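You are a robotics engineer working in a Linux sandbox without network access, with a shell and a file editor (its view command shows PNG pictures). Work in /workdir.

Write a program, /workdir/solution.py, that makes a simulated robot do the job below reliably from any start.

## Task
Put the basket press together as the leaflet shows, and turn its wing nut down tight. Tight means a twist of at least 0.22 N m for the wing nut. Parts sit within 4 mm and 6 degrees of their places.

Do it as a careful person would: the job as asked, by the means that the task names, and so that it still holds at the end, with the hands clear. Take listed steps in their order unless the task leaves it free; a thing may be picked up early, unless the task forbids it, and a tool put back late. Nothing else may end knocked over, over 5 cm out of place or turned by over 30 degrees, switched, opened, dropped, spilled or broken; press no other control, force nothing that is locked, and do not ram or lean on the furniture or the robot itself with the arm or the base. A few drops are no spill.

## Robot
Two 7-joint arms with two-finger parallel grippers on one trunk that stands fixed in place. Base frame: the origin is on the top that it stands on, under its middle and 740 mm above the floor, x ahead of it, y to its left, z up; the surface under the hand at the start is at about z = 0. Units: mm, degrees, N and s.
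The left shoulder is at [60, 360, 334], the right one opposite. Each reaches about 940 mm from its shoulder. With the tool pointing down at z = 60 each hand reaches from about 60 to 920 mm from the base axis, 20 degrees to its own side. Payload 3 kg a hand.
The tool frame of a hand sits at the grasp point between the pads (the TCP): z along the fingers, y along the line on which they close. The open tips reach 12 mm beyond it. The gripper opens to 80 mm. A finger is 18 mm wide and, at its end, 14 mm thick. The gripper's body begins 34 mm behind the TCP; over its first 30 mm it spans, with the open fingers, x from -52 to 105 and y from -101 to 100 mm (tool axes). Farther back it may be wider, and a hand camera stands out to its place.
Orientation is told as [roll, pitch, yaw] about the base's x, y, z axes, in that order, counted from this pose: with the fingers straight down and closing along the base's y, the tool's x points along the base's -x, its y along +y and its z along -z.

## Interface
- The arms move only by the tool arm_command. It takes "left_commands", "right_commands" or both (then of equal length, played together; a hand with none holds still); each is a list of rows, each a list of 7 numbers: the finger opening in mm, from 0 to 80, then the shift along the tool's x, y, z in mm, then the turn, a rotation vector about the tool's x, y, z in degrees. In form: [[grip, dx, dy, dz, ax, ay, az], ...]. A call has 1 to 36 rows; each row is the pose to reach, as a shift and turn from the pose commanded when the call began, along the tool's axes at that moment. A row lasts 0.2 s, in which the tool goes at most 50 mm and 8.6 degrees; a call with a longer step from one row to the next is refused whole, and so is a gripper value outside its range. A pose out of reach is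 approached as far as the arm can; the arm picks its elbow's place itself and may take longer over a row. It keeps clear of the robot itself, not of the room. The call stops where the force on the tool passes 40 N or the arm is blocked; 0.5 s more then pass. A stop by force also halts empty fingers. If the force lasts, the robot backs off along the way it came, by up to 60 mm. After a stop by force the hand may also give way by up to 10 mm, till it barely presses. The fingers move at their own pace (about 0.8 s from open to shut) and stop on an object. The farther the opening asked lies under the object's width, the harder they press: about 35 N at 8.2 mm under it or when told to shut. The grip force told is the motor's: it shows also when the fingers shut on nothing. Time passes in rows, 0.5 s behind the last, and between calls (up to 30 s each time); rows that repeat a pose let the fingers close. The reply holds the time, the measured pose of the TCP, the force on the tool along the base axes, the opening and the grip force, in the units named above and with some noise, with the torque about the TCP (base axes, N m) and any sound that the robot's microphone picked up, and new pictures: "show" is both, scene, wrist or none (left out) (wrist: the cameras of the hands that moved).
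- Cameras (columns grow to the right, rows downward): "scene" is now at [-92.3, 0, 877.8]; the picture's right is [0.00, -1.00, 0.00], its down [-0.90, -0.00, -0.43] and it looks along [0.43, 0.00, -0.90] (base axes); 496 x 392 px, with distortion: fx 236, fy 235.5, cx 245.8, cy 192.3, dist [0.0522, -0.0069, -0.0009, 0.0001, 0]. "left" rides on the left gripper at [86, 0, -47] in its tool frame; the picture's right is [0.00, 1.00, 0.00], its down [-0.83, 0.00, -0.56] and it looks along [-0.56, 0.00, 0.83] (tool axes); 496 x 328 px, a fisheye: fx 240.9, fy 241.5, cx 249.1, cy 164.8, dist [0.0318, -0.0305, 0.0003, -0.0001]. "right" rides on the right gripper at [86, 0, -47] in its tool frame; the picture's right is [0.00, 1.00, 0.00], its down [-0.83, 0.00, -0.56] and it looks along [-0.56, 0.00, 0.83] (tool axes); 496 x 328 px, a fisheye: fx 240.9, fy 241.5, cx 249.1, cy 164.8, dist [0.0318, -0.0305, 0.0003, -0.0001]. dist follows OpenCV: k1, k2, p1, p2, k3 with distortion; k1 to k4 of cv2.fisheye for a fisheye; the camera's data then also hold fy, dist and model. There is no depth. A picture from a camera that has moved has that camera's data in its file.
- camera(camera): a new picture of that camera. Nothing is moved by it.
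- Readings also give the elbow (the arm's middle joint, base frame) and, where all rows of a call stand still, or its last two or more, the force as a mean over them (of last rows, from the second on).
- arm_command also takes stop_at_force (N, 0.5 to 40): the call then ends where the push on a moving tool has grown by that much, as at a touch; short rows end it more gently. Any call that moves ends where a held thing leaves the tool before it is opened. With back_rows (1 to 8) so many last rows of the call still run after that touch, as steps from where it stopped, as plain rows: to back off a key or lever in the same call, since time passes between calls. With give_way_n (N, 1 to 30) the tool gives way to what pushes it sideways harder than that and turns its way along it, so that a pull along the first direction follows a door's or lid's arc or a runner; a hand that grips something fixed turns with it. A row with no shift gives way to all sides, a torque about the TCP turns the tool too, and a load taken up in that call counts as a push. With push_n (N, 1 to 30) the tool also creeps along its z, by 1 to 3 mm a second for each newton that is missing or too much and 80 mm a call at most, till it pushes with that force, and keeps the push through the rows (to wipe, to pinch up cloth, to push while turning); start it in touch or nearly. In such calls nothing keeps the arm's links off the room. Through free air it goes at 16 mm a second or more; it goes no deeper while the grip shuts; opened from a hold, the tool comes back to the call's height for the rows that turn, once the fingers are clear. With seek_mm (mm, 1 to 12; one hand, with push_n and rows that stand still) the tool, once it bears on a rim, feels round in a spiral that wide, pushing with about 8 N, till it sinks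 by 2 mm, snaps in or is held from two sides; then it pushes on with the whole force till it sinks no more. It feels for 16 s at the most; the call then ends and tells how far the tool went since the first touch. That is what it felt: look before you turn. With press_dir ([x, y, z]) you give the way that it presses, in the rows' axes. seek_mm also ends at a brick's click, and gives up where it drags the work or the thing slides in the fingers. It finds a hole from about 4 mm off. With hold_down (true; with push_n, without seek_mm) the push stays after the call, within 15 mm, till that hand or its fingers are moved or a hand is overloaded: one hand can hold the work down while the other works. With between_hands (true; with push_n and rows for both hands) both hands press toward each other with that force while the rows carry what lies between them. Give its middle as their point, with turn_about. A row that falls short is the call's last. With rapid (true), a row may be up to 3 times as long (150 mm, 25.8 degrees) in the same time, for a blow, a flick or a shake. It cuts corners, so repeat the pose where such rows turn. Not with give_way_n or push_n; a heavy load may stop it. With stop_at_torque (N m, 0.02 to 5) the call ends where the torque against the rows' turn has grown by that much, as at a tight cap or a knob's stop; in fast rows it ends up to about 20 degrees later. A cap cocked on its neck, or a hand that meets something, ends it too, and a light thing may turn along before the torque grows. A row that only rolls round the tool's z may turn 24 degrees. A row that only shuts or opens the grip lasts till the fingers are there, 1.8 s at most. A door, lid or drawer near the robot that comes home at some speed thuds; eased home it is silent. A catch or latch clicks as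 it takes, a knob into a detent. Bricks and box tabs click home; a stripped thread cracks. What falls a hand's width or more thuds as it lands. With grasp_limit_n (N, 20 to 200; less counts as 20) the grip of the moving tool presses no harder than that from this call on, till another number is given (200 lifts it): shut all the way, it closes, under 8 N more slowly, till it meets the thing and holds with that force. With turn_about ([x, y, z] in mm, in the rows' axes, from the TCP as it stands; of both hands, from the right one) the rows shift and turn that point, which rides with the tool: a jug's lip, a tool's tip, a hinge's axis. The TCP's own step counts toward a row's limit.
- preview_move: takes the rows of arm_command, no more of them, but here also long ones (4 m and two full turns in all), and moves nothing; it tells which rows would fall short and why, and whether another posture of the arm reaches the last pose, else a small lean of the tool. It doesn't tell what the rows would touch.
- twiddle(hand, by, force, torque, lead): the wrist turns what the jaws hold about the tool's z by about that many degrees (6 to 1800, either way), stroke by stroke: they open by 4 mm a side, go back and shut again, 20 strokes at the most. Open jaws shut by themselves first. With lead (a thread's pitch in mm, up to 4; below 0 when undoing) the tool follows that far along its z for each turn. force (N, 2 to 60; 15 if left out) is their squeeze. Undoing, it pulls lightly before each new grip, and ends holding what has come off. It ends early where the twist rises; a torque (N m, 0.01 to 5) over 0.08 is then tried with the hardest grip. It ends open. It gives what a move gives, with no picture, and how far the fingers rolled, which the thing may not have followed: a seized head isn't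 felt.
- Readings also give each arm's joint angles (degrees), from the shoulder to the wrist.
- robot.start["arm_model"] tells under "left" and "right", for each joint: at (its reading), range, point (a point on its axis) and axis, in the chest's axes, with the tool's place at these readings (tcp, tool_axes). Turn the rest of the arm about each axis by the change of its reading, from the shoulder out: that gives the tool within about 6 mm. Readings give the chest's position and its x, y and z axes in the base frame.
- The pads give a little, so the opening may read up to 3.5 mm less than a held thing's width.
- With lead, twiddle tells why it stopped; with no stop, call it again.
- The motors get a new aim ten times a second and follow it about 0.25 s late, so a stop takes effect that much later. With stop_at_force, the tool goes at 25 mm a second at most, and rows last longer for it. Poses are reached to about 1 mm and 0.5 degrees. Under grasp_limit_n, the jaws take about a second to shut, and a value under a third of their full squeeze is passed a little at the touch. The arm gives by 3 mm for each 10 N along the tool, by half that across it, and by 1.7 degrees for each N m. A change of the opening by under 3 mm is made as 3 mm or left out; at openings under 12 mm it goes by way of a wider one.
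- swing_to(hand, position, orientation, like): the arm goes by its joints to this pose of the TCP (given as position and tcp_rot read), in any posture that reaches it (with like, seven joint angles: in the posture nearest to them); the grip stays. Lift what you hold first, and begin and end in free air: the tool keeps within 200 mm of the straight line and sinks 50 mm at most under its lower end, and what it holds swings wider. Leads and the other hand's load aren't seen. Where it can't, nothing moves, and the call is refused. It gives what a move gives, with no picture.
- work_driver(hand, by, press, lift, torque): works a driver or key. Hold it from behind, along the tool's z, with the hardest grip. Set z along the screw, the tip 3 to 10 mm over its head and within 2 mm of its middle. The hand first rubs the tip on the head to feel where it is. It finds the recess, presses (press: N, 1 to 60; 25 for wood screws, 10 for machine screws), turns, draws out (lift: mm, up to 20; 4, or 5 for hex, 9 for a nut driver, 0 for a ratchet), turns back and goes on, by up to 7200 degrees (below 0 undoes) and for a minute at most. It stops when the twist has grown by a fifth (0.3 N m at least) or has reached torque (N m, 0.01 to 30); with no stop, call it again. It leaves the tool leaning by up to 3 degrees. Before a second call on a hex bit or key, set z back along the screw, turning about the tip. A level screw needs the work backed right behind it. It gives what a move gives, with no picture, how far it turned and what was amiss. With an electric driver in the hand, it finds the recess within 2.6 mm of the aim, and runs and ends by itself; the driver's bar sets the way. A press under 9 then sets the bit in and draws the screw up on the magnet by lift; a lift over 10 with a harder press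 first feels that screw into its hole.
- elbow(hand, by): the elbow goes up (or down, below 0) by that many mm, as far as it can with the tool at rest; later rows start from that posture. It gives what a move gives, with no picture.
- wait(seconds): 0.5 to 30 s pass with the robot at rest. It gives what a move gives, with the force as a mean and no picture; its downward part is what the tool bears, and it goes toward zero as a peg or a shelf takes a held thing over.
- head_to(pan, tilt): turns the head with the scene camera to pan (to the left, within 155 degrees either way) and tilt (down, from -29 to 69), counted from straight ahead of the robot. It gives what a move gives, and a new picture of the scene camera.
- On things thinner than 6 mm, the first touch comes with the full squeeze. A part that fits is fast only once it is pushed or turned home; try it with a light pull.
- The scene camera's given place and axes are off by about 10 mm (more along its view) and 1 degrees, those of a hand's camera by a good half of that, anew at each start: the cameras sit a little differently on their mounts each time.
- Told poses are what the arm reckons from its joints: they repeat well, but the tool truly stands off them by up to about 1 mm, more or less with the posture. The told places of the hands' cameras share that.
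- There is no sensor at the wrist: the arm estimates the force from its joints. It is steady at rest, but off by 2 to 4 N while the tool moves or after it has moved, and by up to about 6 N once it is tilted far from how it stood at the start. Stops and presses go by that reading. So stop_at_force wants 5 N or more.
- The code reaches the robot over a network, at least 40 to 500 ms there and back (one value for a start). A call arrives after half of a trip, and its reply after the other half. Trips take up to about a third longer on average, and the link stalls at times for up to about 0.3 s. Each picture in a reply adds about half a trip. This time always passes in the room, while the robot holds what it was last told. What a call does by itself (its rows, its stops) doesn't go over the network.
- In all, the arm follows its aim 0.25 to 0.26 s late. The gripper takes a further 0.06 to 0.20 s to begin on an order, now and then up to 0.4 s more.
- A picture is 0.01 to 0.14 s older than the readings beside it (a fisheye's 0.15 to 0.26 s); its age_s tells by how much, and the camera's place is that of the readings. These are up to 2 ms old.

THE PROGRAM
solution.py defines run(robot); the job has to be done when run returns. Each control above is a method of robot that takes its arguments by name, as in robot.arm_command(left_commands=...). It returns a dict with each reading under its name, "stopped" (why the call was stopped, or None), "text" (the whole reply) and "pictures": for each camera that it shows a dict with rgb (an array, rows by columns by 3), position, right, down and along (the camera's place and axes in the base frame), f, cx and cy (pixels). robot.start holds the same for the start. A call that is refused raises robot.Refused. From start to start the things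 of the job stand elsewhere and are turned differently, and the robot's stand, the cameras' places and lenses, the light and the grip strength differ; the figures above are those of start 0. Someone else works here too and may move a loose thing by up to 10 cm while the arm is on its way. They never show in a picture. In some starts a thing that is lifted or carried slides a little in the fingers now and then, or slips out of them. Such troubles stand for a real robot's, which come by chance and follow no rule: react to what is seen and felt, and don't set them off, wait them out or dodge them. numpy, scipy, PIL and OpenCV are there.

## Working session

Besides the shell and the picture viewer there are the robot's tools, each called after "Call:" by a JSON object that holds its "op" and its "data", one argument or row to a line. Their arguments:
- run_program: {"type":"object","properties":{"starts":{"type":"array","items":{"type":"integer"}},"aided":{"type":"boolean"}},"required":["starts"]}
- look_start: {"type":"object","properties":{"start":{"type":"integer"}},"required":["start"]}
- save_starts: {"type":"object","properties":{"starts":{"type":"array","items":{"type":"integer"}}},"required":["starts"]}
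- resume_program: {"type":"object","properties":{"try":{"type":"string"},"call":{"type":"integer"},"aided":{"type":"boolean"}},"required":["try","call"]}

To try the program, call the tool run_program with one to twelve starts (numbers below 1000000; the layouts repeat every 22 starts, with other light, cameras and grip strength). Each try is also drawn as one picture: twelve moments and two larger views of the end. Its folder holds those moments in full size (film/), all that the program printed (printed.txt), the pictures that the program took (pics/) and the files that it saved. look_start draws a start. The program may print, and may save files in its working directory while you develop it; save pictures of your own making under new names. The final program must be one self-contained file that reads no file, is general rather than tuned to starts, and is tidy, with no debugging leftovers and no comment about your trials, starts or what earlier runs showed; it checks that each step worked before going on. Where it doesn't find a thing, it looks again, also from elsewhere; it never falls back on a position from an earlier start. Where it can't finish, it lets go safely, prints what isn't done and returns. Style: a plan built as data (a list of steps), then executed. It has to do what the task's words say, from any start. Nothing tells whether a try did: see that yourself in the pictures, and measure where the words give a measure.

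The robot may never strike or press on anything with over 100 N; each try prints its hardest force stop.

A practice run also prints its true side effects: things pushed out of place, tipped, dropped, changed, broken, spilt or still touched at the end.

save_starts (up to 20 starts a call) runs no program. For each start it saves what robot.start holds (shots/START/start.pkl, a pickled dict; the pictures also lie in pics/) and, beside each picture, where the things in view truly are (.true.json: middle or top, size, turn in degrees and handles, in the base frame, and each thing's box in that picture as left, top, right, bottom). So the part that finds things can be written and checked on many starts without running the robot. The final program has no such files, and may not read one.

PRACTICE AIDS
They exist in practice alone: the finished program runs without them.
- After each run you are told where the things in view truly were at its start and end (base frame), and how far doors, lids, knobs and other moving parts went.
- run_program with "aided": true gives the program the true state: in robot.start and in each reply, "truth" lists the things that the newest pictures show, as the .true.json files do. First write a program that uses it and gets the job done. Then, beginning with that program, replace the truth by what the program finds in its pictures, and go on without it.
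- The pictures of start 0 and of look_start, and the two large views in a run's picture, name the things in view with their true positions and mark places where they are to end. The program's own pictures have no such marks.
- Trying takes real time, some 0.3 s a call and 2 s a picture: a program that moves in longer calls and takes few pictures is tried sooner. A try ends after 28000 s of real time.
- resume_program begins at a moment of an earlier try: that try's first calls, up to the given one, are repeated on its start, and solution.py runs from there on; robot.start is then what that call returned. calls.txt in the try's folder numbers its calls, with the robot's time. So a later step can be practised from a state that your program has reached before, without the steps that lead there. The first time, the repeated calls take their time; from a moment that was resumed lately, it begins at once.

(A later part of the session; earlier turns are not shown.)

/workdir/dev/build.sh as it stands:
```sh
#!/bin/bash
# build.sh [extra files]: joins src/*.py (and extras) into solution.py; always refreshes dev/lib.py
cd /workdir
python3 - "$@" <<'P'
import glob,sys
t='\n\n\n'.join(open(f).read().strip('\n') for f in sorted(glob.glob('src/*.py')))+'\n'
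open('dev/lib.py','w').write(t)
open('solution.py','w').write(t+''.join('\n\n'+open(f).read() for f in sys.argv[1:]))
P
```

```bash
cd /workdir; cat src/50_finding.py src/60_plan.py
```

```text
# ---------------------------------------------------------------- finding things

HALVES = {"right": (90, 630, -630, 0), "left": (90, 630, 0, 630)}
LOOKOUTS = {"right": [(230, -200), (440, -200), (440, -360), (440, -520), (230, -520), (230, -360)],
            "left": [(270, 170), (440, 170), (440, 380), (270, 380)]}
SEEN, SURE = 0.25, 0.4


def around(point, reach):
    return point[0] - reach, point[0] + reach, point[1] - reach, point[1] + reach


def hand_for(point):
    return "left" if point[1] > 0 else "right"


def surest(what, found):
    """The pose of the likeliest of some sightings, if that is likely enough."""
    if not found or found[0][1] < SEEN:
        raise Trouble(f"the {what} is not seen")
    return found[0][0]


class Scout(Cell):
    """Finds out where the things are, and keeps that up to date."""

    def __init__(self, robot):
        super().__init__(robot)
        self.fitted, self.last_seen = {}, {}
        self.setbacks = 0

    @property
    def press(self):
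        return self.things["press"].pose

    def set_press(self, pose):
        self.things["press"] = Thing(PRESS, pose)
        for name, seat in self.fitted.items():
            self.things[name] = Thing(part_of(name).shape, pose @ seat)

    def set_fitted(self, name, seat):
        self.fitted[name] = seat
        self.set_press(self.press)

    def free_seats(self, name):
        return [seat for seat in part_of(name).seats
                if all(norm((seat - taken)[:3, 3]) > 5 for taken in self.fitted.values())]

    def set_part(self, name, pose):
        """Notes where a loose part is seen: upright if it nearly is, and not sunk into what it lies on."""
        shape = part_of(name).shape
        pose = max((pose @ twin for twin in part_of(name).twins), key=lambda twin: twin[2, 2] > -0.5)
        if shape.radius * norm(pose[:3, 2] - (0, 0, 1)) < 1.8:
            pose = shift(z=pose[2, 3]) @ level(pose)
        points = placed(pose, shape.surface)
        boards = [thing for thing in self.others() if thing.shape in (BOARD, RACK)]
        sunk = -min(0, points[:, 2].min(), distance_to(boards, points).min())
        self.things[name] = Thing(shape, shift(z=min(sunk, 5)) @ pose)
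        self.last_seen[name] = pose[:2, 3]

    def elsewhere(self, point):
        """The point itself at a step's first attempt, else one beside it."""
        return point + np.r_[self.random.uniform(-40, 40, 2), 0] * min(self.setbacks, 1)

    def find_press(self):
        """Finds the press and the leaflet from high up, and roughly how the cameras sit on the hands."""
        self.things["unseen"] = Thing(KEEP_OUT, shift(x=420))
        views = []
        for hand, y in (("left", 40), ("right", -40)):
            new = self.views_of(hand, self.elsewhere((300, y, 0)), 430, 1, lean=0)
            self.go(hand, viewpoint(self.elsewhere((560, y, 100)), 420, 0, 36))
            new.append(self.look(hand))
            self.mount[hand] = mount_from_fingers(CAMERA_MOUNT, new)
            views += new
        for name, shape, rests, area in (
                ("press", PRESS, spun(10, whole=180), (120, 480, -270, 180)),
                ("leaflet", LEAFLET, [turn(z=a) for a in range(-8, 9, 2)], (480, 750, -240, 210))):
            found = sightings(shape, rests, (4, 4, 1, 0.1, 0.1, 2), area, views, count=4)
            self.things[name] = Thing(shape, surest(name, found))
        del self.things["unseen"]

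    def measure_press(self, hand, count=2):
        """Looks at the press from several sides; if it has been moved, looks for it. Returns the views."""
        for _ in range(2):
            views = self.views_of(hand, self.press[:3, 3] + (0, 0, 60), 260 if self.fitted else 220, count)
            load = [(shape, view.tool @ pose) for shape, pose in self.held.values() for view in views]
            pose, score = track(PRESS, level(self.press), (3, 3, 1, 0.1, 0.1, 2), views, self.others("press") + load)
            if score > SURE:
                self.set_press(pose)
                return views
            views = self.views_of(hand, self.press[:3, 3], 430, 2, lean=10)
            rests = [frame(axes=self.press[:3, :3]) @ turn(z=angle) for angle in range(-90, 90, 10)]
            found = sightings(PRESS, rests, (4, 4, 1, 0.1, 0.1, 2), around(self.press[:2, 3], 135), views, count=4)
            self.set_press(surest("press", found))
        raise Trouble("the press is not seen clearly")

    def calibrate(self, hand):
        """Finds from views of the press how exactly a camera sits on its hand."""
        views = self.measure_press(hand, 4)
        self.mount[hand] = fit_mount(self.mount[hand], views, self.press)
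        self.set_press(surest("press", [track(PRESS, self.press, (1, 1, 1, 0.1, 0.1, 1), views, rounds=0)]))

    def look_over(self, hand):
        """Views of one side of the table, and the pose of the board there."""
        views = [self.views_of(hand, self.elsewhere((x, y, 20)), 280, 1, lean=0)[0] for x, y in LOOKOUTS[hand]]
        board = surest("board", sightings(BOARD, [turn(z=a) for a in range(-12, 13, 3)], (4, 4, 0.3, 0.05, 0.05, 2),
                                          HALVES[hand], views, count=4))
        self.things["beyond the " + hand] = Thing(KEEP_OUT, board @ turn(z=90 * np.sign(board[1, 3])) @ shift(x=400))
        return views, level(board)

    def find_staves(self):
        views, rack = self.look_over("left")
        rest = frame((0, 0, 52.5), rack[:3, :3]) @ ACROSS
        found = sightings(STAVE, [rest], (3, 3, 1, 0.5, 0.5, 0.5), around(rack[:2, 3], 135), views, count=20)
        poses = [pose for pose, score in found[:len(STAVES)] if score > SEEN]
        poses.sort(key=lambda pose: norm((pose - self.press)[:2, 3]))
        self.things.update({name: Thing(STAVE, pose) for name, pose in zip(STAVES, poses)}, rack=Thing(RACK, rack))

    def find_fittings(self):
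        views, board = self.look_over("right")
        for name, shape, least in (("glass", GLASS, 0.45), ("holder", HOLDER, 0.53)):
            found = sightings(shape, [UPRIGHT], (2, 2, 2, 0.1, 0.1, 0.1), (90, 630, -810, -270), views)
            self.things.update({f"{name} {k}": Thing(shape, pose) for k, (pose, score) in enumerate(found)
                                if score > least})
        for name in FITTINGS:
            part = PARTS[name]
            found = sightings(part.shape, resting(part.shape, part.lies, [5]), part.play, HALVES["right"], views,
                              self.others(), count=12, crowd=4)
            self.things.update({name: Thing(part.shape, pose) for pose, score in found[:1] if score > SEEN})
        self.things["board"] = Thing(BOARD, board)

    def inspect(self, name, guess):
        """Looks closely at where a part is thought to be. Tells whether it is there."""
        part = part_of(name)
        self.things[name] = Thing(part.shape, guess)
        try:
            views = self.views_of(hand_for(guess[:3, 3]), guess[:3, 3], 135 + part.shape.radius,
                                  3 if self.setbacks else 2)
        finally:
            del self.things[name]
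        rests = resting(part.shape, part.lies, [placed(guess, part.shape.surface)[:, 2].min().clip(2)])
        found = sightings(part.shape, rests, part.play, around(guess[:2, 3], 15), views, self.others(), 6, 6, [guess])
        if found and found[0][1] > SURE:
            self.set_part(name, found[0][0])
        return name in self.things

    def locate(self, name):
        """Finds a loose part: where it was last, else round there, else farther and farther off."""
        part = part_of(name)
        if name in self.things:
            self.last_seen[name] = self.things[name].pose[:2, 3]
            if self.inspect(name, self.things[name].pose):
                return
        last = self.last_seen.get(name, np.array((350, 250 if part.shape is STAVE else -250)))
        places = [(spot, 135, (3, 14)) for spot in [last, *grid([200, 380, 560], np.arange(-540, 541, 180), [0])[:, :2]]]
        places.append((self.press[:2, 3], 90, (20, 32, 45, 117, 135)))
        seats = [self.press @ seat for seat in self.free_seats(name)]
        for spot, reach, heights in sorted(places, key=lambda place: norm(place[0] - last)):
            with suppress(NoWay):
                views = self.views_of(hand_for(spot), (*spot, 20), 300, 3, lean=15)
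                found = sightings(part.shape, resting(part.shape, part.lies, heights), part.play, around(spot, reach),
                                  views, self.others(), 16, 4, [seat for seat in seats if norm(seat[:2, 3] - spot) < 90])
                if any(self.inspect(name, pose) for pose, score in found[:2] if score > SEEN):
                    return
        raise Trouble(f"the {name} is nowhere to be seen")
# ---------------------------------------------------------------- the plan

ATTEMPTS = 7
Step = namedtuple("Step", "words action arguments", defaults=[()])
PLAN = [
    Step("find the press", Job.find_press),
    Step("calibrate the left camera", Job.calibrate, ["left"]),
    Step("find the staves", Job.find_staves),
    Step("calibrate the right camera", Job.calibrate, ["right"]),
    Step("find the fittings", Job.find_fittings),
    Step("put the plate on the spindle", Job.fit, ["plate"]),
    Step("put the block on the plate", Job.fit, ["block"]),
    *[Step(f"fill stave slot {k + 1}", Job.fit_stave) for k in range(len(STAVES))],
    Step("put the hoop over the staves", Job.fit, ["hoop"]),
    Step("put the collar on the block", Job.fit, ["collar"]),
    Step("put the wing nut on the spindle", Job.fit, ["nut"]),
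    Step("turn the wing nut down tight", Job.turn_down),
]


def run(robot):
    job, to_do = Job(robot), list(PLAN)
    while to_do and job.carry_out(to_do[0]):
        to_do.pop(0)
    job.stand_clear()
    print("Not done: " + "; ".join(step.words for step in to_do) if to_do else "The press is together, its nut tight.")
```

```bash
cd /workdir; cat src/55_job.py
```

```text
# ---------------------------------------------------------------- the job

TWIST_STOP, TWIST_WANTED = 0.45, 0.4  # with room for the noise of the torque reading


class Job(Scout):
    """Handles the parts."""

    def __init__(self, robot):
        super().__init__(robot)
        self.carried, self.put_off = None, Counter()

    def holds(self, carry):
        return -5 < self.opening(carry.hand) - carry.grip.width < 3

    def take(self, carry):
        name, hand, grip = carry.name, carry.hand, carry.grip
        shape, pose = self.things[name]
        tool = pose @ carry.taken @ grip.pose
        self.go(hand, tool @ shift(z=-STAND_OFF), tool, lifted(tool))
        self.move(hand, grip=grip.opening, rest=0)
        pose, score = follow(shape, pose, (4, 4, 2, 1.5, 1.5, 3), [self.look(hand)], self.others(name),
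                             shift(*pose[:3, 3]))
        if score < 0.35:
            raise Trouble(f"the {name} is no longer where it was")
        self.set_part(name, pose)
        pose = self.things[name].pose
        tool = pose @ carry.taken @ grip.pose
        self.glide(hand, tool @ shift(z=-35))
        if self.feel(hand, tool, pace=3, force=8) < 4:
            self.move(hand, grip=0, rest=4)
        if not self.holds(carry):
            self.withdraw(hand, grip.opening)
            raise Trouble(f"the fingers do not get hold of the {name}")
        tool = self.tool(hand)
        self.carried, self.held[hand] = carry, Thing(shape, inverse(tool) @ pose @ carry.taken)
        del self.things[name]
        if shape is STAVE and abs(pose[2, 2]) > 0.9:
            # A wiggle keeps the light rack from coming up with the stave.
            self.run_through(hand, [shift(z=0.55 * k) @ tool @ shift(y=1.0 - k // 2 % 2 * 2) for k in range(1, 35)])
        self.glide(hand, shift(z=30) @ tool if self.on_press(pose) else lifted(tool), pace=6)
        self.check_hold(carry)

    def check_hold(self, carry):
        """Makes sure that the hand still holds its part, and sees how. Returns the view."""
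        if not self.holds(carry):
            raise Trouble(f"the {carry.name} has slipped")
        view, (shape, pose) = self.look(carry.hand), self.held[carry.hand]
        pose, _ = follow(shape, view.tool @ pose, (2.5, 1, 3, 1.5, 6, 1.5), [view], self.others(), view.tool)
        self.held[carry.hand] = Thing(shape, inverse(view.tool) @ pose)
        return view

    def bring(self, carry, target, entry):
        """Brings the held part over its target, in a posture from which it can be lowered to there."""
        tool = target @ carry.grip.pose
        above = shift(z=entry + HOVER) @ tool
        rise = min(entry, least_rise(self.others(), tool, carry.grip, entry))
        self.go(carry.hand, self.in_free_air(carry.hand, above), above, shift(z=rise) @ tool)

    def let_go(self, carry):
        if not self.holds(carry):
            raise Trouble(f"the {carry.name} has slipped")
        self.move(carry.hand, grip=loose_of(carry.grip), rest=3)
        self.held.clear()

    def withdraw(self, hand, opening):
        self.move(hand, grip=opening)
        self.glide(hand, self.tool(hand) @ shift(z=-STAND_OFF), pace=8)

    def set_down(self, carry):
        hand = carry.hand
        self.bring(carry, carry.target, 0)
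        self.check_hold(carry)
        shape, in_hand = self.held[hand]
        tool = carry.target @ inverse(in_hand)
        self.glide(hand, shift(z=8) @ tool, pace=10)
        self.move(hand, shift(z=-3) @ tool, pace=0.8, stop_at_force=6)
        self.let_go(carry)
        self.things[carry.name] = Thing(shape, carry.target)
        self.withdraw(hand, carry.grip.opening)

    def sees_press(self, carry):
        """Looks at the held part and past it. Tells whether the press is seen where it is thought to be."""
        view = self.check_hold(carry)
        shape, pose = self.held[carry.hand]
        pose, score = track(PRESS, level(self.press), (1.5, 1.5, 1, 0.15, 0.15, 0.5), [view],
                            self.others("press") + [(shape, view.tool @ pose)], 2)
        if score > SURE:
            self.set_press(pose)
        return score > SURE

    def aim(self, carry, seat):
        """Holds the part just over the way into a seat. Returns the tool's pose with the part in that seat."""
        above = shift(z=part_of(carry.name).entry + HOVER)
        for _ in range(3):
            self.glide(carry.hand, above @ self.press @ seat @ inverse(self.held[carry.hand].pose), pace=12)
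            self.sees_press(carry)
            tool = self.press @ seat @ inverse(self.held[carry.hand].pose)
            if norm(six_of(inverse(self.tool(carry.hand)) @ above @ tool)) < 1.2:
                break
        return tool

    def insert(self, carry):
        hand, part, seat = carry.hand, part_of(carry.name), inverse(self.press) @ carry.target
        self.bring(carry, self.press @ seat, part.entry)
        if not self.sees_press(carry):
            self.measure_press(hand)
            self.bring(carry, self.press @ seat, part.entry)
            self.sees_press(carry)
        for dx, dy in ((0, 0), (0, 0), (2.5, 0), (-2.5, 0), (0, 2), (0, -2)):
            tool = self.aim(carry, seat @ shift(dx, dy))
            rise = min(least_rise(self.others(), tool, carry.grip, part.entry), part.entry - 4)
            inside = max(rise, part.entry - 10)
            if self.feel(hand, shift(z=inside) @ tool, pace=1.5) < 2.5:
                break
            self.glide(hand, self.in_free_air(hand, self.tool(hand)), pace=8)
            self.sees_press(carry)
        else:
            raise Trouble(f"the {carry.name} does not go in")
        if rise < inside:
            self.feel(hand, shift(z=rise + 1) @ tool, pace=4)
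        self.let_go(carry)
        self.set_fitted(carry.name, seat)

    def push_home(self, name, hand):
        """Pushes a part down with the fingertips, and feels by that whether it sits at the right height."""
        shape, pose = self.things[name]
        seat = self.fitted.pop(name)
        top = placed(seat, shape.surface)[:, 2].max()
        tool = frame((*pose[:2, 3], 0), self.tool(hand)[:3, :3])
        tool[2, 3] = top - placed(tool, grid([-9, 9], [0], [12]))[:, 2].min()
        above = shift(z=SPINDLE_TOP + 8 - top if shape is HOOP else 8) @ tool
        self.glide(hand, shift(z=above[2, 3] - self.tool(hand)[2, 3]) @ self.tool(hand), pace=8)
        self.move(hand, above, grip=part_of(name).push, rest=4)
        for force in (10, 22):
            excess = self.feel(hand, shift(z=-8) @ tool, pace=1.2, force=force) - 8
            if excess < 1.5:
                break
        print("  PUSHED", name, round(excess, 1))
        self.glide(hand, above, pace=8)
        self.glide(hand, above @ shift(z=-STAND_OFF))
        if abs(excess) > 2.5:
            raise Trouble(f"the top of the {name} is felt {excess:.0f} mm off its place")
        self.set_fitted(name, seat)

    def varied(self, usable):
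        """The grips, ranked the more at random the more often this step has gone wrong."""
        return [grip._replace(cost=grip.cost + max(0, self.setbacks - 1) * self.random.uniform()) for grip in usable]

    def plan_fit(self, name):
        part, seats = part_of(name), self.free_seats(name)
        seats = [seats[self.setbacks % len(seats)]] if part.shape is STAVE else seats
        targets = [self.press @ seat @ twin for seat in seats for twin in part.twins]
        return plan_carry(self, name, part, self.varied(part.grips), targets, part.entry)

    def plan_shift(self, name):
        part = part_of(name)
        for targets in resting_places(self, name, self.things[name]):
            carry = plan_carry(self, name, part, self.varied(part.grips + part.pinches), targets, 0)
            if carry:
                return carry
        self.put_off[name] += 1
        raise Trouble(f"there is no way to take the {name}")

    def on_press(self, pose):
        return norm((pose - self.press)[:2, 3]) < 100

    def seat_reached(self, name):
        """The seat in which a loose part happens to sit already, or None."""
        pose = inverse(self.press) @ self.things[name].pose
        near = [seat for seat in self.free_seats(name) if norm((pose - seat)[:3, 3]) < 3 and abs(pose[2, 2]) > 0.995]
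        return near[0] if near else None

    def fit(self, name, look_first=True):
        """Puts a part in its seat; one that cannot be held for that as it lies is stood up elsewhere first."""
        for _ in range(5):
            if look_first:
                self.locate(name)
            seat = self.seat_reached(name)
            if seat is not None:
                return self.set_fitted(name, seat)
            carry = self.plan_fit(name)
            if carry:
                self.take(carry)
                self.insert(carry)
                if part_of(name).push is None:
                    return self.withdraw(carry.hand, carry.grip.opening)
                return self.push_home(name, carry.hand)
            carry, look_first = self.plan_shift(name), True
            self.take(carry)
            self.set_down(carry)
        raise Trouble(f"the {name} cannot be held so as to fit it")

    def fit_stave(self):
        """Fits one more stave: first one that lies on the press, then the standing ones, then the rest."""
        def rank(name):
            pose = self.things[name].pose if name in self.things else None
            if pose is None:
                return self.put_off[name], 0 if name in self.last_seen else 3
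            return self.put_off[name], 0 if self.on_press(pose) else 1 if tilt_of(pose) < 15 else 2
        name = min((name for name in STAVES if name not in self.fitted), key=rank)
        self.fit(name, look_first=self.setbacks > 0 or rank(name)[1] != 1)

    def sight_nut(self, hand):
        """Sees how high the nut is on the spindle and how its wings stand."""
        view, seat = self.look(hand), self.fitted.pop("nut")
        found = [track(NUT, self.press @ seat @ way, (0.7, 0.7, 2, 1, 1, 8), [view], self.others("nut"), 2)
                 for way in spun(20, whole=180)]
        pose = inverse(self.press) @ surest("nut on the spindle", sorted(found, key=lambda pair: -pair[1]))
        self.set_fitted("nut", frame((0, 0, pose[2, 3]), level(pose)[:3, :3]))
        return self.things["nut"].pose

    def screw(self, hand, by, pace, **options):
        """Turns the tool about its own axis, following the thread. Tells why it stopped short, if it did."""
        angles = np.linspace(0, by, min(34, math.ceil(abs(by) / pace)) + 1)[1:]
        return self.run_through(hand, [self.tool(hand) @ shift(z=angle * PITCH / 360) @ turn(z=angle)
                                       for angle in [*angles, by, by]], **options)

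    def twist_held(self, hand):
        """Turns a little further and lets go. Returns the twist that the nut has stood."""
        self.screw(hand, 4, 2)
        loaded = self.reply[hand + "_ft_torque"][2]
        self.move(hand, grip=72, rest=2)
        return loaded - self.reply[hand + "_ft_torque"][2]

    def turn_down(self, hand="right"):
        """Turns the nut by its hub in half turns, till it stands the twist wanted down on the collar."""
        if "nut" not in self.fitted:
            self.fit("nut")
        self.measure_press(hand)
        over = [self.things["nut"].pose @ way @ shift(z=STAND_OFF) @ FINGERS_DOWN for way in spun(30)]
        middle = min(over, key=lambda pose: self.choose_posture(hand, [pose])[1])
        self.go(hand, middle, middle @ shift(z=STAND_OFF))
        self.sight_nut(hand)
        self.feel(hand, middle @ shift(z=STAND_OFF - 3), pace=4)
        middle, tight = middle @ turn(z=EASY_POSTURE[6] - self.posture(hand)[6]), 0
        for _ in range(30):
            nut = self.sight_nut(hand)
            to_go = self.fitted["nut"][2, 3] - NUT_TIGHT_Z
            middle[:3, 3] = (nut @ shift(z=3))[:3, 3]
            wings = inverse(middle) @ nut
            start = (math.degrees(math.atan2(wings[1, 0], wings[0, 0])) + 120) % 180 - 120
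            now = six_of(inverse(middle) @ self.tool(hand))[5]
            self.run_through(hand, [middle @ turn(z=angle) for angle in np.linspace(now, start, 14)])
            self.move(hand, grip=0, rest=0)
            if self.screw(hand, 110 - start, 5, stop_at_torque=TWIST_STOP, **({"push_n": 5} if to_go > 6.5 else {})):
                twist = self.twist_held(hand)
                print("  TWIST", round(twist, 2), round(to_go, 1))
                tight += twist > TWIST_WANTED
            else:
                self.move(hand, grip=72, rest=0)
            if tight == 2:
                break
        to_go = (inverse(self.press) @ self.sight_nut(hand))[2, 3] - NUT_TIGHT_Z
        self.withdraw(hand, 72)
        if tight < 2 or to_go > 3:
            raise Trouble(f"the nut is not tight on the collar, {to_go:.0f} mm above it")

    def free_hands(self):
        """Puts down a part that is still held, or notes where it was lost."""
        if not self.held:
            return
        carry = self.carried
        hand, (shape, in_hand) = carry.hand, self.held[carry.hand]
        places = resting_places(self, carry.name, Thing(shape, self.tool(hand) @ in_hand)) if self.holds(carry) else []
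        for targets in places:
            target = easiest(self, hand, ways_to_put(self.others(), targets, carry.grip, 0), 30)[1]
            if target is not None and self.held and self.holds(carry):
                with suppress(Trouble):
                    self.set_down(carry._replace(target=target))
        if self.held:
            self.held.clear()
            self.last_seen[carry.name] = self.tool(hand)[:2, 3]
            self.move(hand, grip=loose_of(carry.grip), rest=3)

    def carry_out(self, step):
        """Does a step of the plan, over again if it goes wrong. Tells whether it is done."""
        for self.setbacks in range(ATTEMPTS):
            try:
                step.action(self, *step.arguments)
                return True
            except (Trouble, self.robot.Refused) as trouble:
                print(f"Trouble when trying to {step.words}: {trouble}")
                self.free_hands()
        return False

    def stand_clear(self):
        for hand in OTHER:
            with suppress(Trouble, self.robot.Refused):
                self.park(hand)
```

```bash
cd /workdir; cat dev/debug.py dev/x0.py dev/x1.py dev/util.py dev/t_plan.py dev/ed.py
```

```text
import pickle as _pk, time as _tm, sys as _sys, os as _os
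np.set_printoptions(precision=1,suppress=True,linewidth=200)
_print=print;_LOG=open('log.txt','w')
def print(*a):
    t=' '.join(map(str,a));_LOG.write(t+'\n');_LOG.flush()
    if not t.startswith((' ','==')) or '!!' in t: _print(t[:130])
_SH={id(v):k for k,v in list(globals().items()) if isinstance(v,Shape)}
_DBG=dict(n=0,calls=0,ims=[],truth={},views=[],t0=_tm.time())
_TN={'PLATE':'pressing plate','COLLAR':'brass collar','NUT':'wing nut','HOOP':'steel hoop','BLOCK':'pressing block','STAVE':'oak stave'}
def _crop(view,shape,pose,others,label):
    px=view.project(placed(pose,shape.surface));c=(px.min(0)+px.max(0))/2;w=min(330,max(60,(px.max(0)-px.min(0)).max()*1.35));sc=240/w
    M=np.float32([[sc,0,120-c[0]*sc],[0,sc,120-c[1]*sc]])
    im=cv2.warpAffine(view.rgb,M,(240,240),flags=cv2.INTER_CUBIC)
    e,_=view.edges_of(shape,pose,others)
    for x,y in view.project(placed(pose,e[:,:3]))*sc+M[:,2]: cv2.circle(im,(int(round(x)),int(round(y))),1 if sc>1.2 else 0,(0,255,0),-1)
    im=np.ascontiguousarray(im[::-1,::-1]);cv2.putText(im,label,(2,12),0,.42,(0,0,0),3);cv2.putText(im,label,(2,12),0,.42,(255,255,255),1)
    return im
def _report(tag,shape,pose,score,views,others,guess=None):
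    n=_SH.get(id(shape),'?');_DBG['n']+=1;e=''
    tr=[t for t in getattr(views[-1],'truth',None) or [] if t['name']==_TN.get(n)]
    if tr:
        t=min(tr,key=lambda t:norm(pose[:3,3]-t['centre']));e=f"err {pose[:3,3]-t['centre']} true tilt {t['tilt']}"
    print(f"  #{_DBG['n']} {tag} {n} {score:.2f} at {pose[:3,3]} tilt {tilt_of(pose):.1f}",'' if guess is None else f"d {six_of(inverse(guess)@pose)}",e)
    for v in best_views(views,pose[:3,3],2): _DBG['ims'].append(_crop(v,shape,pose,others,f"#{_DBG['n']} {tag} {score:.2f}"))
    _DBG['views'].append(dict(n=_DBG['n'],tag=tag,shape=n,pose=pose,guess=guess,score=score,others=[(_SH.get(id(s)),p) for s,p in others],views=[(v.lens,v.eye,getattr(v,'tool',None),v.opening,getattr(v,'truth',None)) for v in views]))
_track=track
def track(shape,guess,spread,views,others=(),*a,**k):
    r=_track(shape,guess,spread,views,others,*a,**k);f=_sys._getframe(1)
    while f.f_code.co_name.startswith('<'): f=f.f_back
    if f.f_code.co_name not in('sightings','follow'): _report(f.f_code.co_name,shape,*r,views,others,guess)
    return r
_follow=follow
def follow(shape,guess,spread,views,others=(),*a,**k):
    r=_follow(shape,guess,spread,views,others,*a,**k);_report(_sys._getframe(1).f_code.co_name,shape,*r,views,others,guess);return r
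_sightings=sightings
def sightings(shape,rests,play,area,views,others=(),*a,**k):
    r=_sightings(shape,rests,play,area,views,others,*a,**k)
    if r:_report(_sys._getframe(1).f_code.co_name,shape,*r[0],views,others)
    if len(r)!=1:print('     others',[(p[:3,3].round().astype(int).tolist(),round(s,2)) for p,s in r[1:10 if shape is STAVE else 3]])
    return r
_plan_carry=plan_carry
def plan_carry(cell,name,part,*a,**k):
    t=_tm.time();r=_plan_carry(cell,name,part,*a,**k)
    print('  plan',name,r and (round(float(r.cost),1),r.hand,'grip',[g.pose is r.grip.pose for g in part.grips+part.pinches].index(True),'to',r.target[:3,3].round().tolist()),f'{_tm.time()-t:.1f}s');return r
_look=Cell.look
def _look2(self,hand):
    v=_look(self,hand);v.truth=_DBG.get('last',{}).get('truth');return v
Cell.look=_look2
class _Spy:
    def __init__(s,r): s._r=r
    def __getattr__(s,n):
        f=getattr(s._r,n)
        if n in('start','Refused'): return f
        def g(**k):
            try: r=f(**k)
            except s._r.Refused as e: _DBG['calls']+=0;print('  REFUSED',n,e,'from',_DBG['last'].get(str(k.get('hand'))+'_joint angles'),'to',np.round(k.get('like',0)).tolist(),np.round(k.get('position',0)).tolist());raise
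            _DBG['calls']+=1;_DBG['last']=r
            for t in r.get('truth') or []:
                if t['name'] in('basket press','press leaflet','stave board','fittings board'):
                    o=_DBG['truth'].setdefault(t['name'],t)
                    if norm(np.subtract(o['centre'],t['centre']))>1.5 or abs(o['yaw']-t['yaw'])>1.5: print('  !!MOVED' if norm(np.subtract(o['centre'],t['centre']))>3.5 else '  moved',t['name'],o['centre'],o['yaw'],'->',t['centre'],t['yaw'],'by call',_DBG['calls']);_DBG['truth'][t['name']]=t
            if r.get('sound') or r.get('heard'): print('  SOUND',_DBG['calls'],r.get('sound') or r.get('heard'))
            for key in r:
                if key not in s._r.start and not any(w in key for w in('allow','taken','mean','stop')): print('  KEY',_DBG['calls'],key,str(r[key])[:200])
            h=k.get('hand') or ('left' if 'left_commands' in k else 'right')
            opts={a:b for a,b in k.items() if not a.endswith('commands')}
            if n in('arm_command','twiddle') and (opts or r['stopped'] or 'reach' in r['text'] or k[h+'_commands'][0][0]==0 and not any(k[h+'_commands'][0][1:])):
                print(f"    c{_DBG['calls']} {h[0]} {opts} p{r[h+'_position']} f{r[h+'_force']} t{r[h+'_ft_torque']} w{r[h+'_gripper_width']}",(r['stopped'] or '')[:70],'OUT OF REACH' if 'reach' in r['text'] else '')
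            elif r.get('stopped'): print('    STOPPED',n,r['stopped'])
            return r
        return g
def _dump(views=True):
    I=_DBG['ims']
    for k in range(0,len(I),48):
        J=I[k:k+48];J+=[np.zeros_like(J[0])]*(-len(J)%8)
        cv2.imwrite(f'dbg{k//48}.jpg',np.vstack([np.hstack(J[i:i+8]) for i in range(0,len(J),8)])[...,::-1])
    if views:_pk.dump(_DBG['views'],open('views.pkl','wb'))
    print(f"real {_tm.time()-_DBG['t0']:.0f}s cpu {_tm.process_time():.0f}s calls {_DBG['calls']}")
def _state(j):
    return dict(things={k:(_SH[id(t.shape)],t.pose.tolist()) for k,t in j.things.items()},held={k:(_SH[id(t.shape)],t.pose.tolist()) for k,t in j.held.items()},grip=dict(j.grip),
      **{a:{k:v.tolist() for k,v in getattr(j,a).items()} for a in('mount','fitted','last_seen')})
def _mark(j,label):
    print(f"== {label} after call {_DBG['calls']} clock {j.reply.get('clock')}")
    open(f"state_{_DBG['calls']}.txt",'w').write(repr(_state(j)))
def _restore(robot,S,calls=0):
    j=Job.__new__(Job);j.last_seen={k:np.array(v) for k,v in S.get('last_seen',{}).items()};j.setbacks=0;j.put_off=Counter();j.carried=None;j.random=np.random.default_rng(0);j.robot=robot;_DBG['calls']=calls;j.reply=robot.wait(seconds=0.5);j.grip=S['grip']
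    for a in('things','held'): setattr(j,a,{k:Thing(globals()[s],np.array(p)) for k,(s,p) in S[a].items()})
    for a in('mount','fitted'): setattr(j,a,{k:np.array(v) for k,v in S[a].items()})
    return j
_route=Cell.route
def _route2(self,hand,goal,roundabout):
    try: return _route(self,hand,goal,roundabout)
    except Trouble:
        c=self.clearance(hand,np.array([self.posture(hand),goal]));print('  NOROUTE',hand,self.posture(hand).tolist(),goal.round().tolist(),c.min(1),c.argmin(1));raise
Cell.route=_route2
def _go(j,steps):
    import traceback
    try:
        for s in steps:
            _mark(j,s.words)
            if not j.carry_out(s): print('NOT DONE',s.words);break
        else: print('ALL DONE')
        j.stand_clear()
    except Exception as e: print('FAILED',repr(e));print('  ',[f.name+':'+str(f.lineno) for f in traceback.extract_tb(e.__traceback__)])
    _mark(j,'end');_dump()
def run(robot):
    _go(Job(_Spy(robot)),PLAN)
def run(robot):
    _go(Job(_Spy(robot)),[s for s in PLAN if 'slot' not in s.words and 'hoop' not in s.words])
import sys,pickle,time,json,glob; sys.path.insert(0,'/workdir/dev')
from lib import *
np.set_printoptions(precision=2,suppress=True,linewidth=170)
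def truth(s):
    seen={}
    for c in ['scene','left','right']:
        for t in json.load(open(f'/workdir/shots/{s}/pics/000_{c}.true.json'))['things']: seen[(t['name'],tuple(t['centre']))]=t
    return list(seen.values())
def overlay(view,things,sc=2,crop=None,others=()):
    im=cv2.resize(view.rgb,None,fx=sc,fy=sc,interpolation=cv2.INTER_CUBIC)
    for sh,p in things:
        e,_=view.edges_of(sh,p,[t for t in list(things)+list(others) if t[1] is not p])
        for u,v in (view.project(placed(p,e[:,:3]))+.5)*sc-.5:
            cv2.circle(im,(int(round(u)),int(round(v))),1 if sc>2 else 0,(0,255,0),-1)
    if crop is not None:
        c=((view.project(np.array([crop[0]]))[0])*sc).astype(int);w=crop[1]
        im=cv2.copyMakeBorder(im,w,w,w,w,0)[c[1]+w//2:c[1]+w//2+w,c[0]+w//2:c[0]+w//2+w]
    return im[::-1,::-1] if view.own else im
def save(ims,cols,f='/tmp/m1.png'):
    h=max(i.shape[0] for i in ims);w=max(i.shape[1] for i in ims)
    W=np.zeros((h*((len(ims)+cols-1)//cols),w*cols,3),'uint8')
    for k,i in enumerate(ims): W[h*(k//cols):h*(k//cols)+i.shape[0],w*(k%cols):w*(k%cols)+i.shape[1]]=i
    cv2.imwrite(f,W[...,::-1])
def surveys():
    for f in sorted(glob.glob('/workdir/runs/00[78]_start*/survey.pkl'),key=lambda f:int(f.split('start')[1].split('/')[0])):
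        yield int(f.split('start')[1].split('/')[0]),pickle.load(open(f,'rb'))
def calibrated(D,h):
    S=[d for d in D['data'] if d['h']==h];tm=S[0]['told']
    V=[View(d['pic'],tm,tm,d['w']) for d in S]
    m=mount_from_fingers(tm,V[:4])
    c=[t for t in D['start']['truth'] if t['name']=='basket press'][0]['centre']
    P=search(PRESS,[turn(z=a) for a in range(0,180,6)],(c[0]-40,c[0]+40,c[1]-40,c[1]+40),V[:1],1)[0]
    P,sc=track(PRESS,P,[3,3,.3,.05,.05,3],V[:4])
    m2=fit_mount(m,V[:4],P)
    for v in V: v.eye=v.tool@m2
    P,sc=track(PRESS,P,[1,1,.3,.05,.05,1],V[:4],rounds=0)
    return V,m,m2,P,sc
def cached(s,D,h):
    m,P,sc=pickle.load(open('/workdir/dev/mounts.pkl','rb'))[s][h]
    return [View(d['pic'],d['told'],m,d['w']) for d in D['data'] if d['h']==h],P
def alltruth(D):
    seen={}
    for d in D['data']:
        for t in d['truth']: seen[(t['name'],tuple(np.round(np.array(t['centre'])/20)) if t['name']=='oak stave' else 0)]=t
    return list(seen.values())
def crop(view,c,w=64,sc=3,things=(),others=()):
    u,v=view.project(np.array([c],float))[0]
    M=np.float32([[sc,0,w*sc/2-u*sc],[0,sc,w*sc/2-v*sc]])
    im=cv2.warpAffine(view.rgb,M,(w*sc,w*sc),flags=cv2.INTER_CUBIC)
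    for sh,p in things:
        e,_=view.edges_of(sh,p,[t for t in list(things)+list(others) if t[1] is not p])
        for x,y in view.project(placed(p,e[:,:3]))*sc+M[:,2]: cv2.circle(im,(int(round(x)),int(round(y))),1 if sc>3 else 0,(0,255,0),-1)
    return im[::-1,::-1]
import lib
def mkview(v):
    V=View(v[0],np.eye(4),np.eye(4),80);V.eye=v[1]
    if v[2] is not None: V.tool=v[2];V.opening=v[3];V.own=[(fingers(v[3]),v[2])]
    V.truth=v[4];return V
def records(run):
    R=pickle.load(open(f'/workdir/runs/{run}/views.pkl','rb'))
    return {r['n']:r for r in R}
def unpack(r):
    return getattr(lib,r['shape']),[mkview(v) for v in r['views']],[(getattr(lib,s),p) for s,p in r['others'] if s]
def job_from(S):
    j=Job.__new__(Job);j.last_seen={};j.setbacks=0;j.put_off=Counter();j.random=np.random.default_rng(0);j.grip=dict(S['grip'])
    for a in('things','held'): setattr(j,a,{k:Thing(getattr(lib,s),np.array(p)) for k,(s,p) in S[a].items()})
    for a in('mount','fitted'): setattr(j,a,{k:np.array(v) for k,v in S[a].items()})
    j.reply={h+'_joint angles':PARKED for h in OTHER};j.reply.update({h+'_gripper_width':80 for h in OTHER})
    return j
def state(run,call): return eval(open(f'/workdir/runs/{run}/state_{call}.txt').read())
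def world_job(w,upto=None):
    SH=dict(press='PRESS',leaflet='LEAFLET',glass='GLASS',holder='HOLDER',board='BOARD')
    S=dict(things={(f'stave {int(k[-1])+1}' if 'stave' in k else k):(k.split()[0].upper(),level(p) if k in('board','press') else p) for k,p in w.items()},held={},grip={h:80 for h in OTHER},mount={},told_mount={},fitted={})
    j=job_from(S);b=j.things['board'].pose
    j.things['beyond']=Thing(KEEP_OUT,b@turn(z=-90)@shift(x=400))
    return j
from util import *
W=pickle.load(open('/workdir/dev/worlds.pkl','rb'))
for s in map(int,sys.argv[1].split(',')):
    j=world_job(W[s]) if s in W else job_from(state(f'013_start{s}',sorted(int(f.split('_')[-1][:-4]) for f in glob.glob(f'/workdir/runs/013_start{s}/state_*'))[0]))
    out=[]
    for n in ['plate','block']+sorted(STAVES,key=lambda n:j.things[n].pose[1,3] if n in j.things else 0)+['hoop','collar','nut']:
        part=part_of(n);t=time.time()
        if n in j.things and (len(sys.argv)<3 or n.split()[0] in sys.argv[2]):
            j.set_part(n,j.things[n].pose);c=j.plan_fit(n);tag=''
            if not c:
                tag='SHIFT'
                try:c=j.plan_shift(n)
                except Trouble: tag='NONE'+str(j.things[n].pose[:3,3].round())
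            out.append(f"{n[:2]}:{tag}"+(f"{c.hand[0]}g{[g.pose is c.grip.pose for g in part.grips+part.pinches].index(True)}/{c.cost:.1f}"+(f'@{c.target[:3,3].round()}t{tilt_of(c.target):.0f} z{(j.things[n].pose@c.taken@c.grip.pose)[:3,2]}' if tag else '') if c else '')+(f'({time.time()-t:.0f}s)' if time.time()-t>4 else ''))
        j.fitted[n]=[seat for seat in part.seats if all(norm((seat-o)[:3,3])>5 for o in j.fitted.values())][0];j.set_press(j.press)
    print(s,*out,flush=True)
def sub(p,*pairs):
    p='/workdir/'+p;t=open(p).read()
    for a,b in pairs:
        assert a in t,(p,a)
        t=t.replace(a,b)
    open(p,'w').write(t)
def between(p,a,b,new):
    p='/workdir/'+p;t=open(p).read();i=t.index(a);j=t.index(b,i+1) if b else len(t)
    open(p,'w').write(t[:i]+new+t[j:])
```

```bash
cd /workdir; dev/build.sh dev/debug.py dev/x1.py; python3 -c "import ast;ast.parse(open('solution.py').read())"; python3 -m pyflakes solution.py 2>/dev/null | head; tail -3 solution.py
```

```text
def run(robot):
    _go(Job(_Spy(robot)),[s for s in PLAN if 'slot' not in s.words and 'hoop' not in s.words])
```

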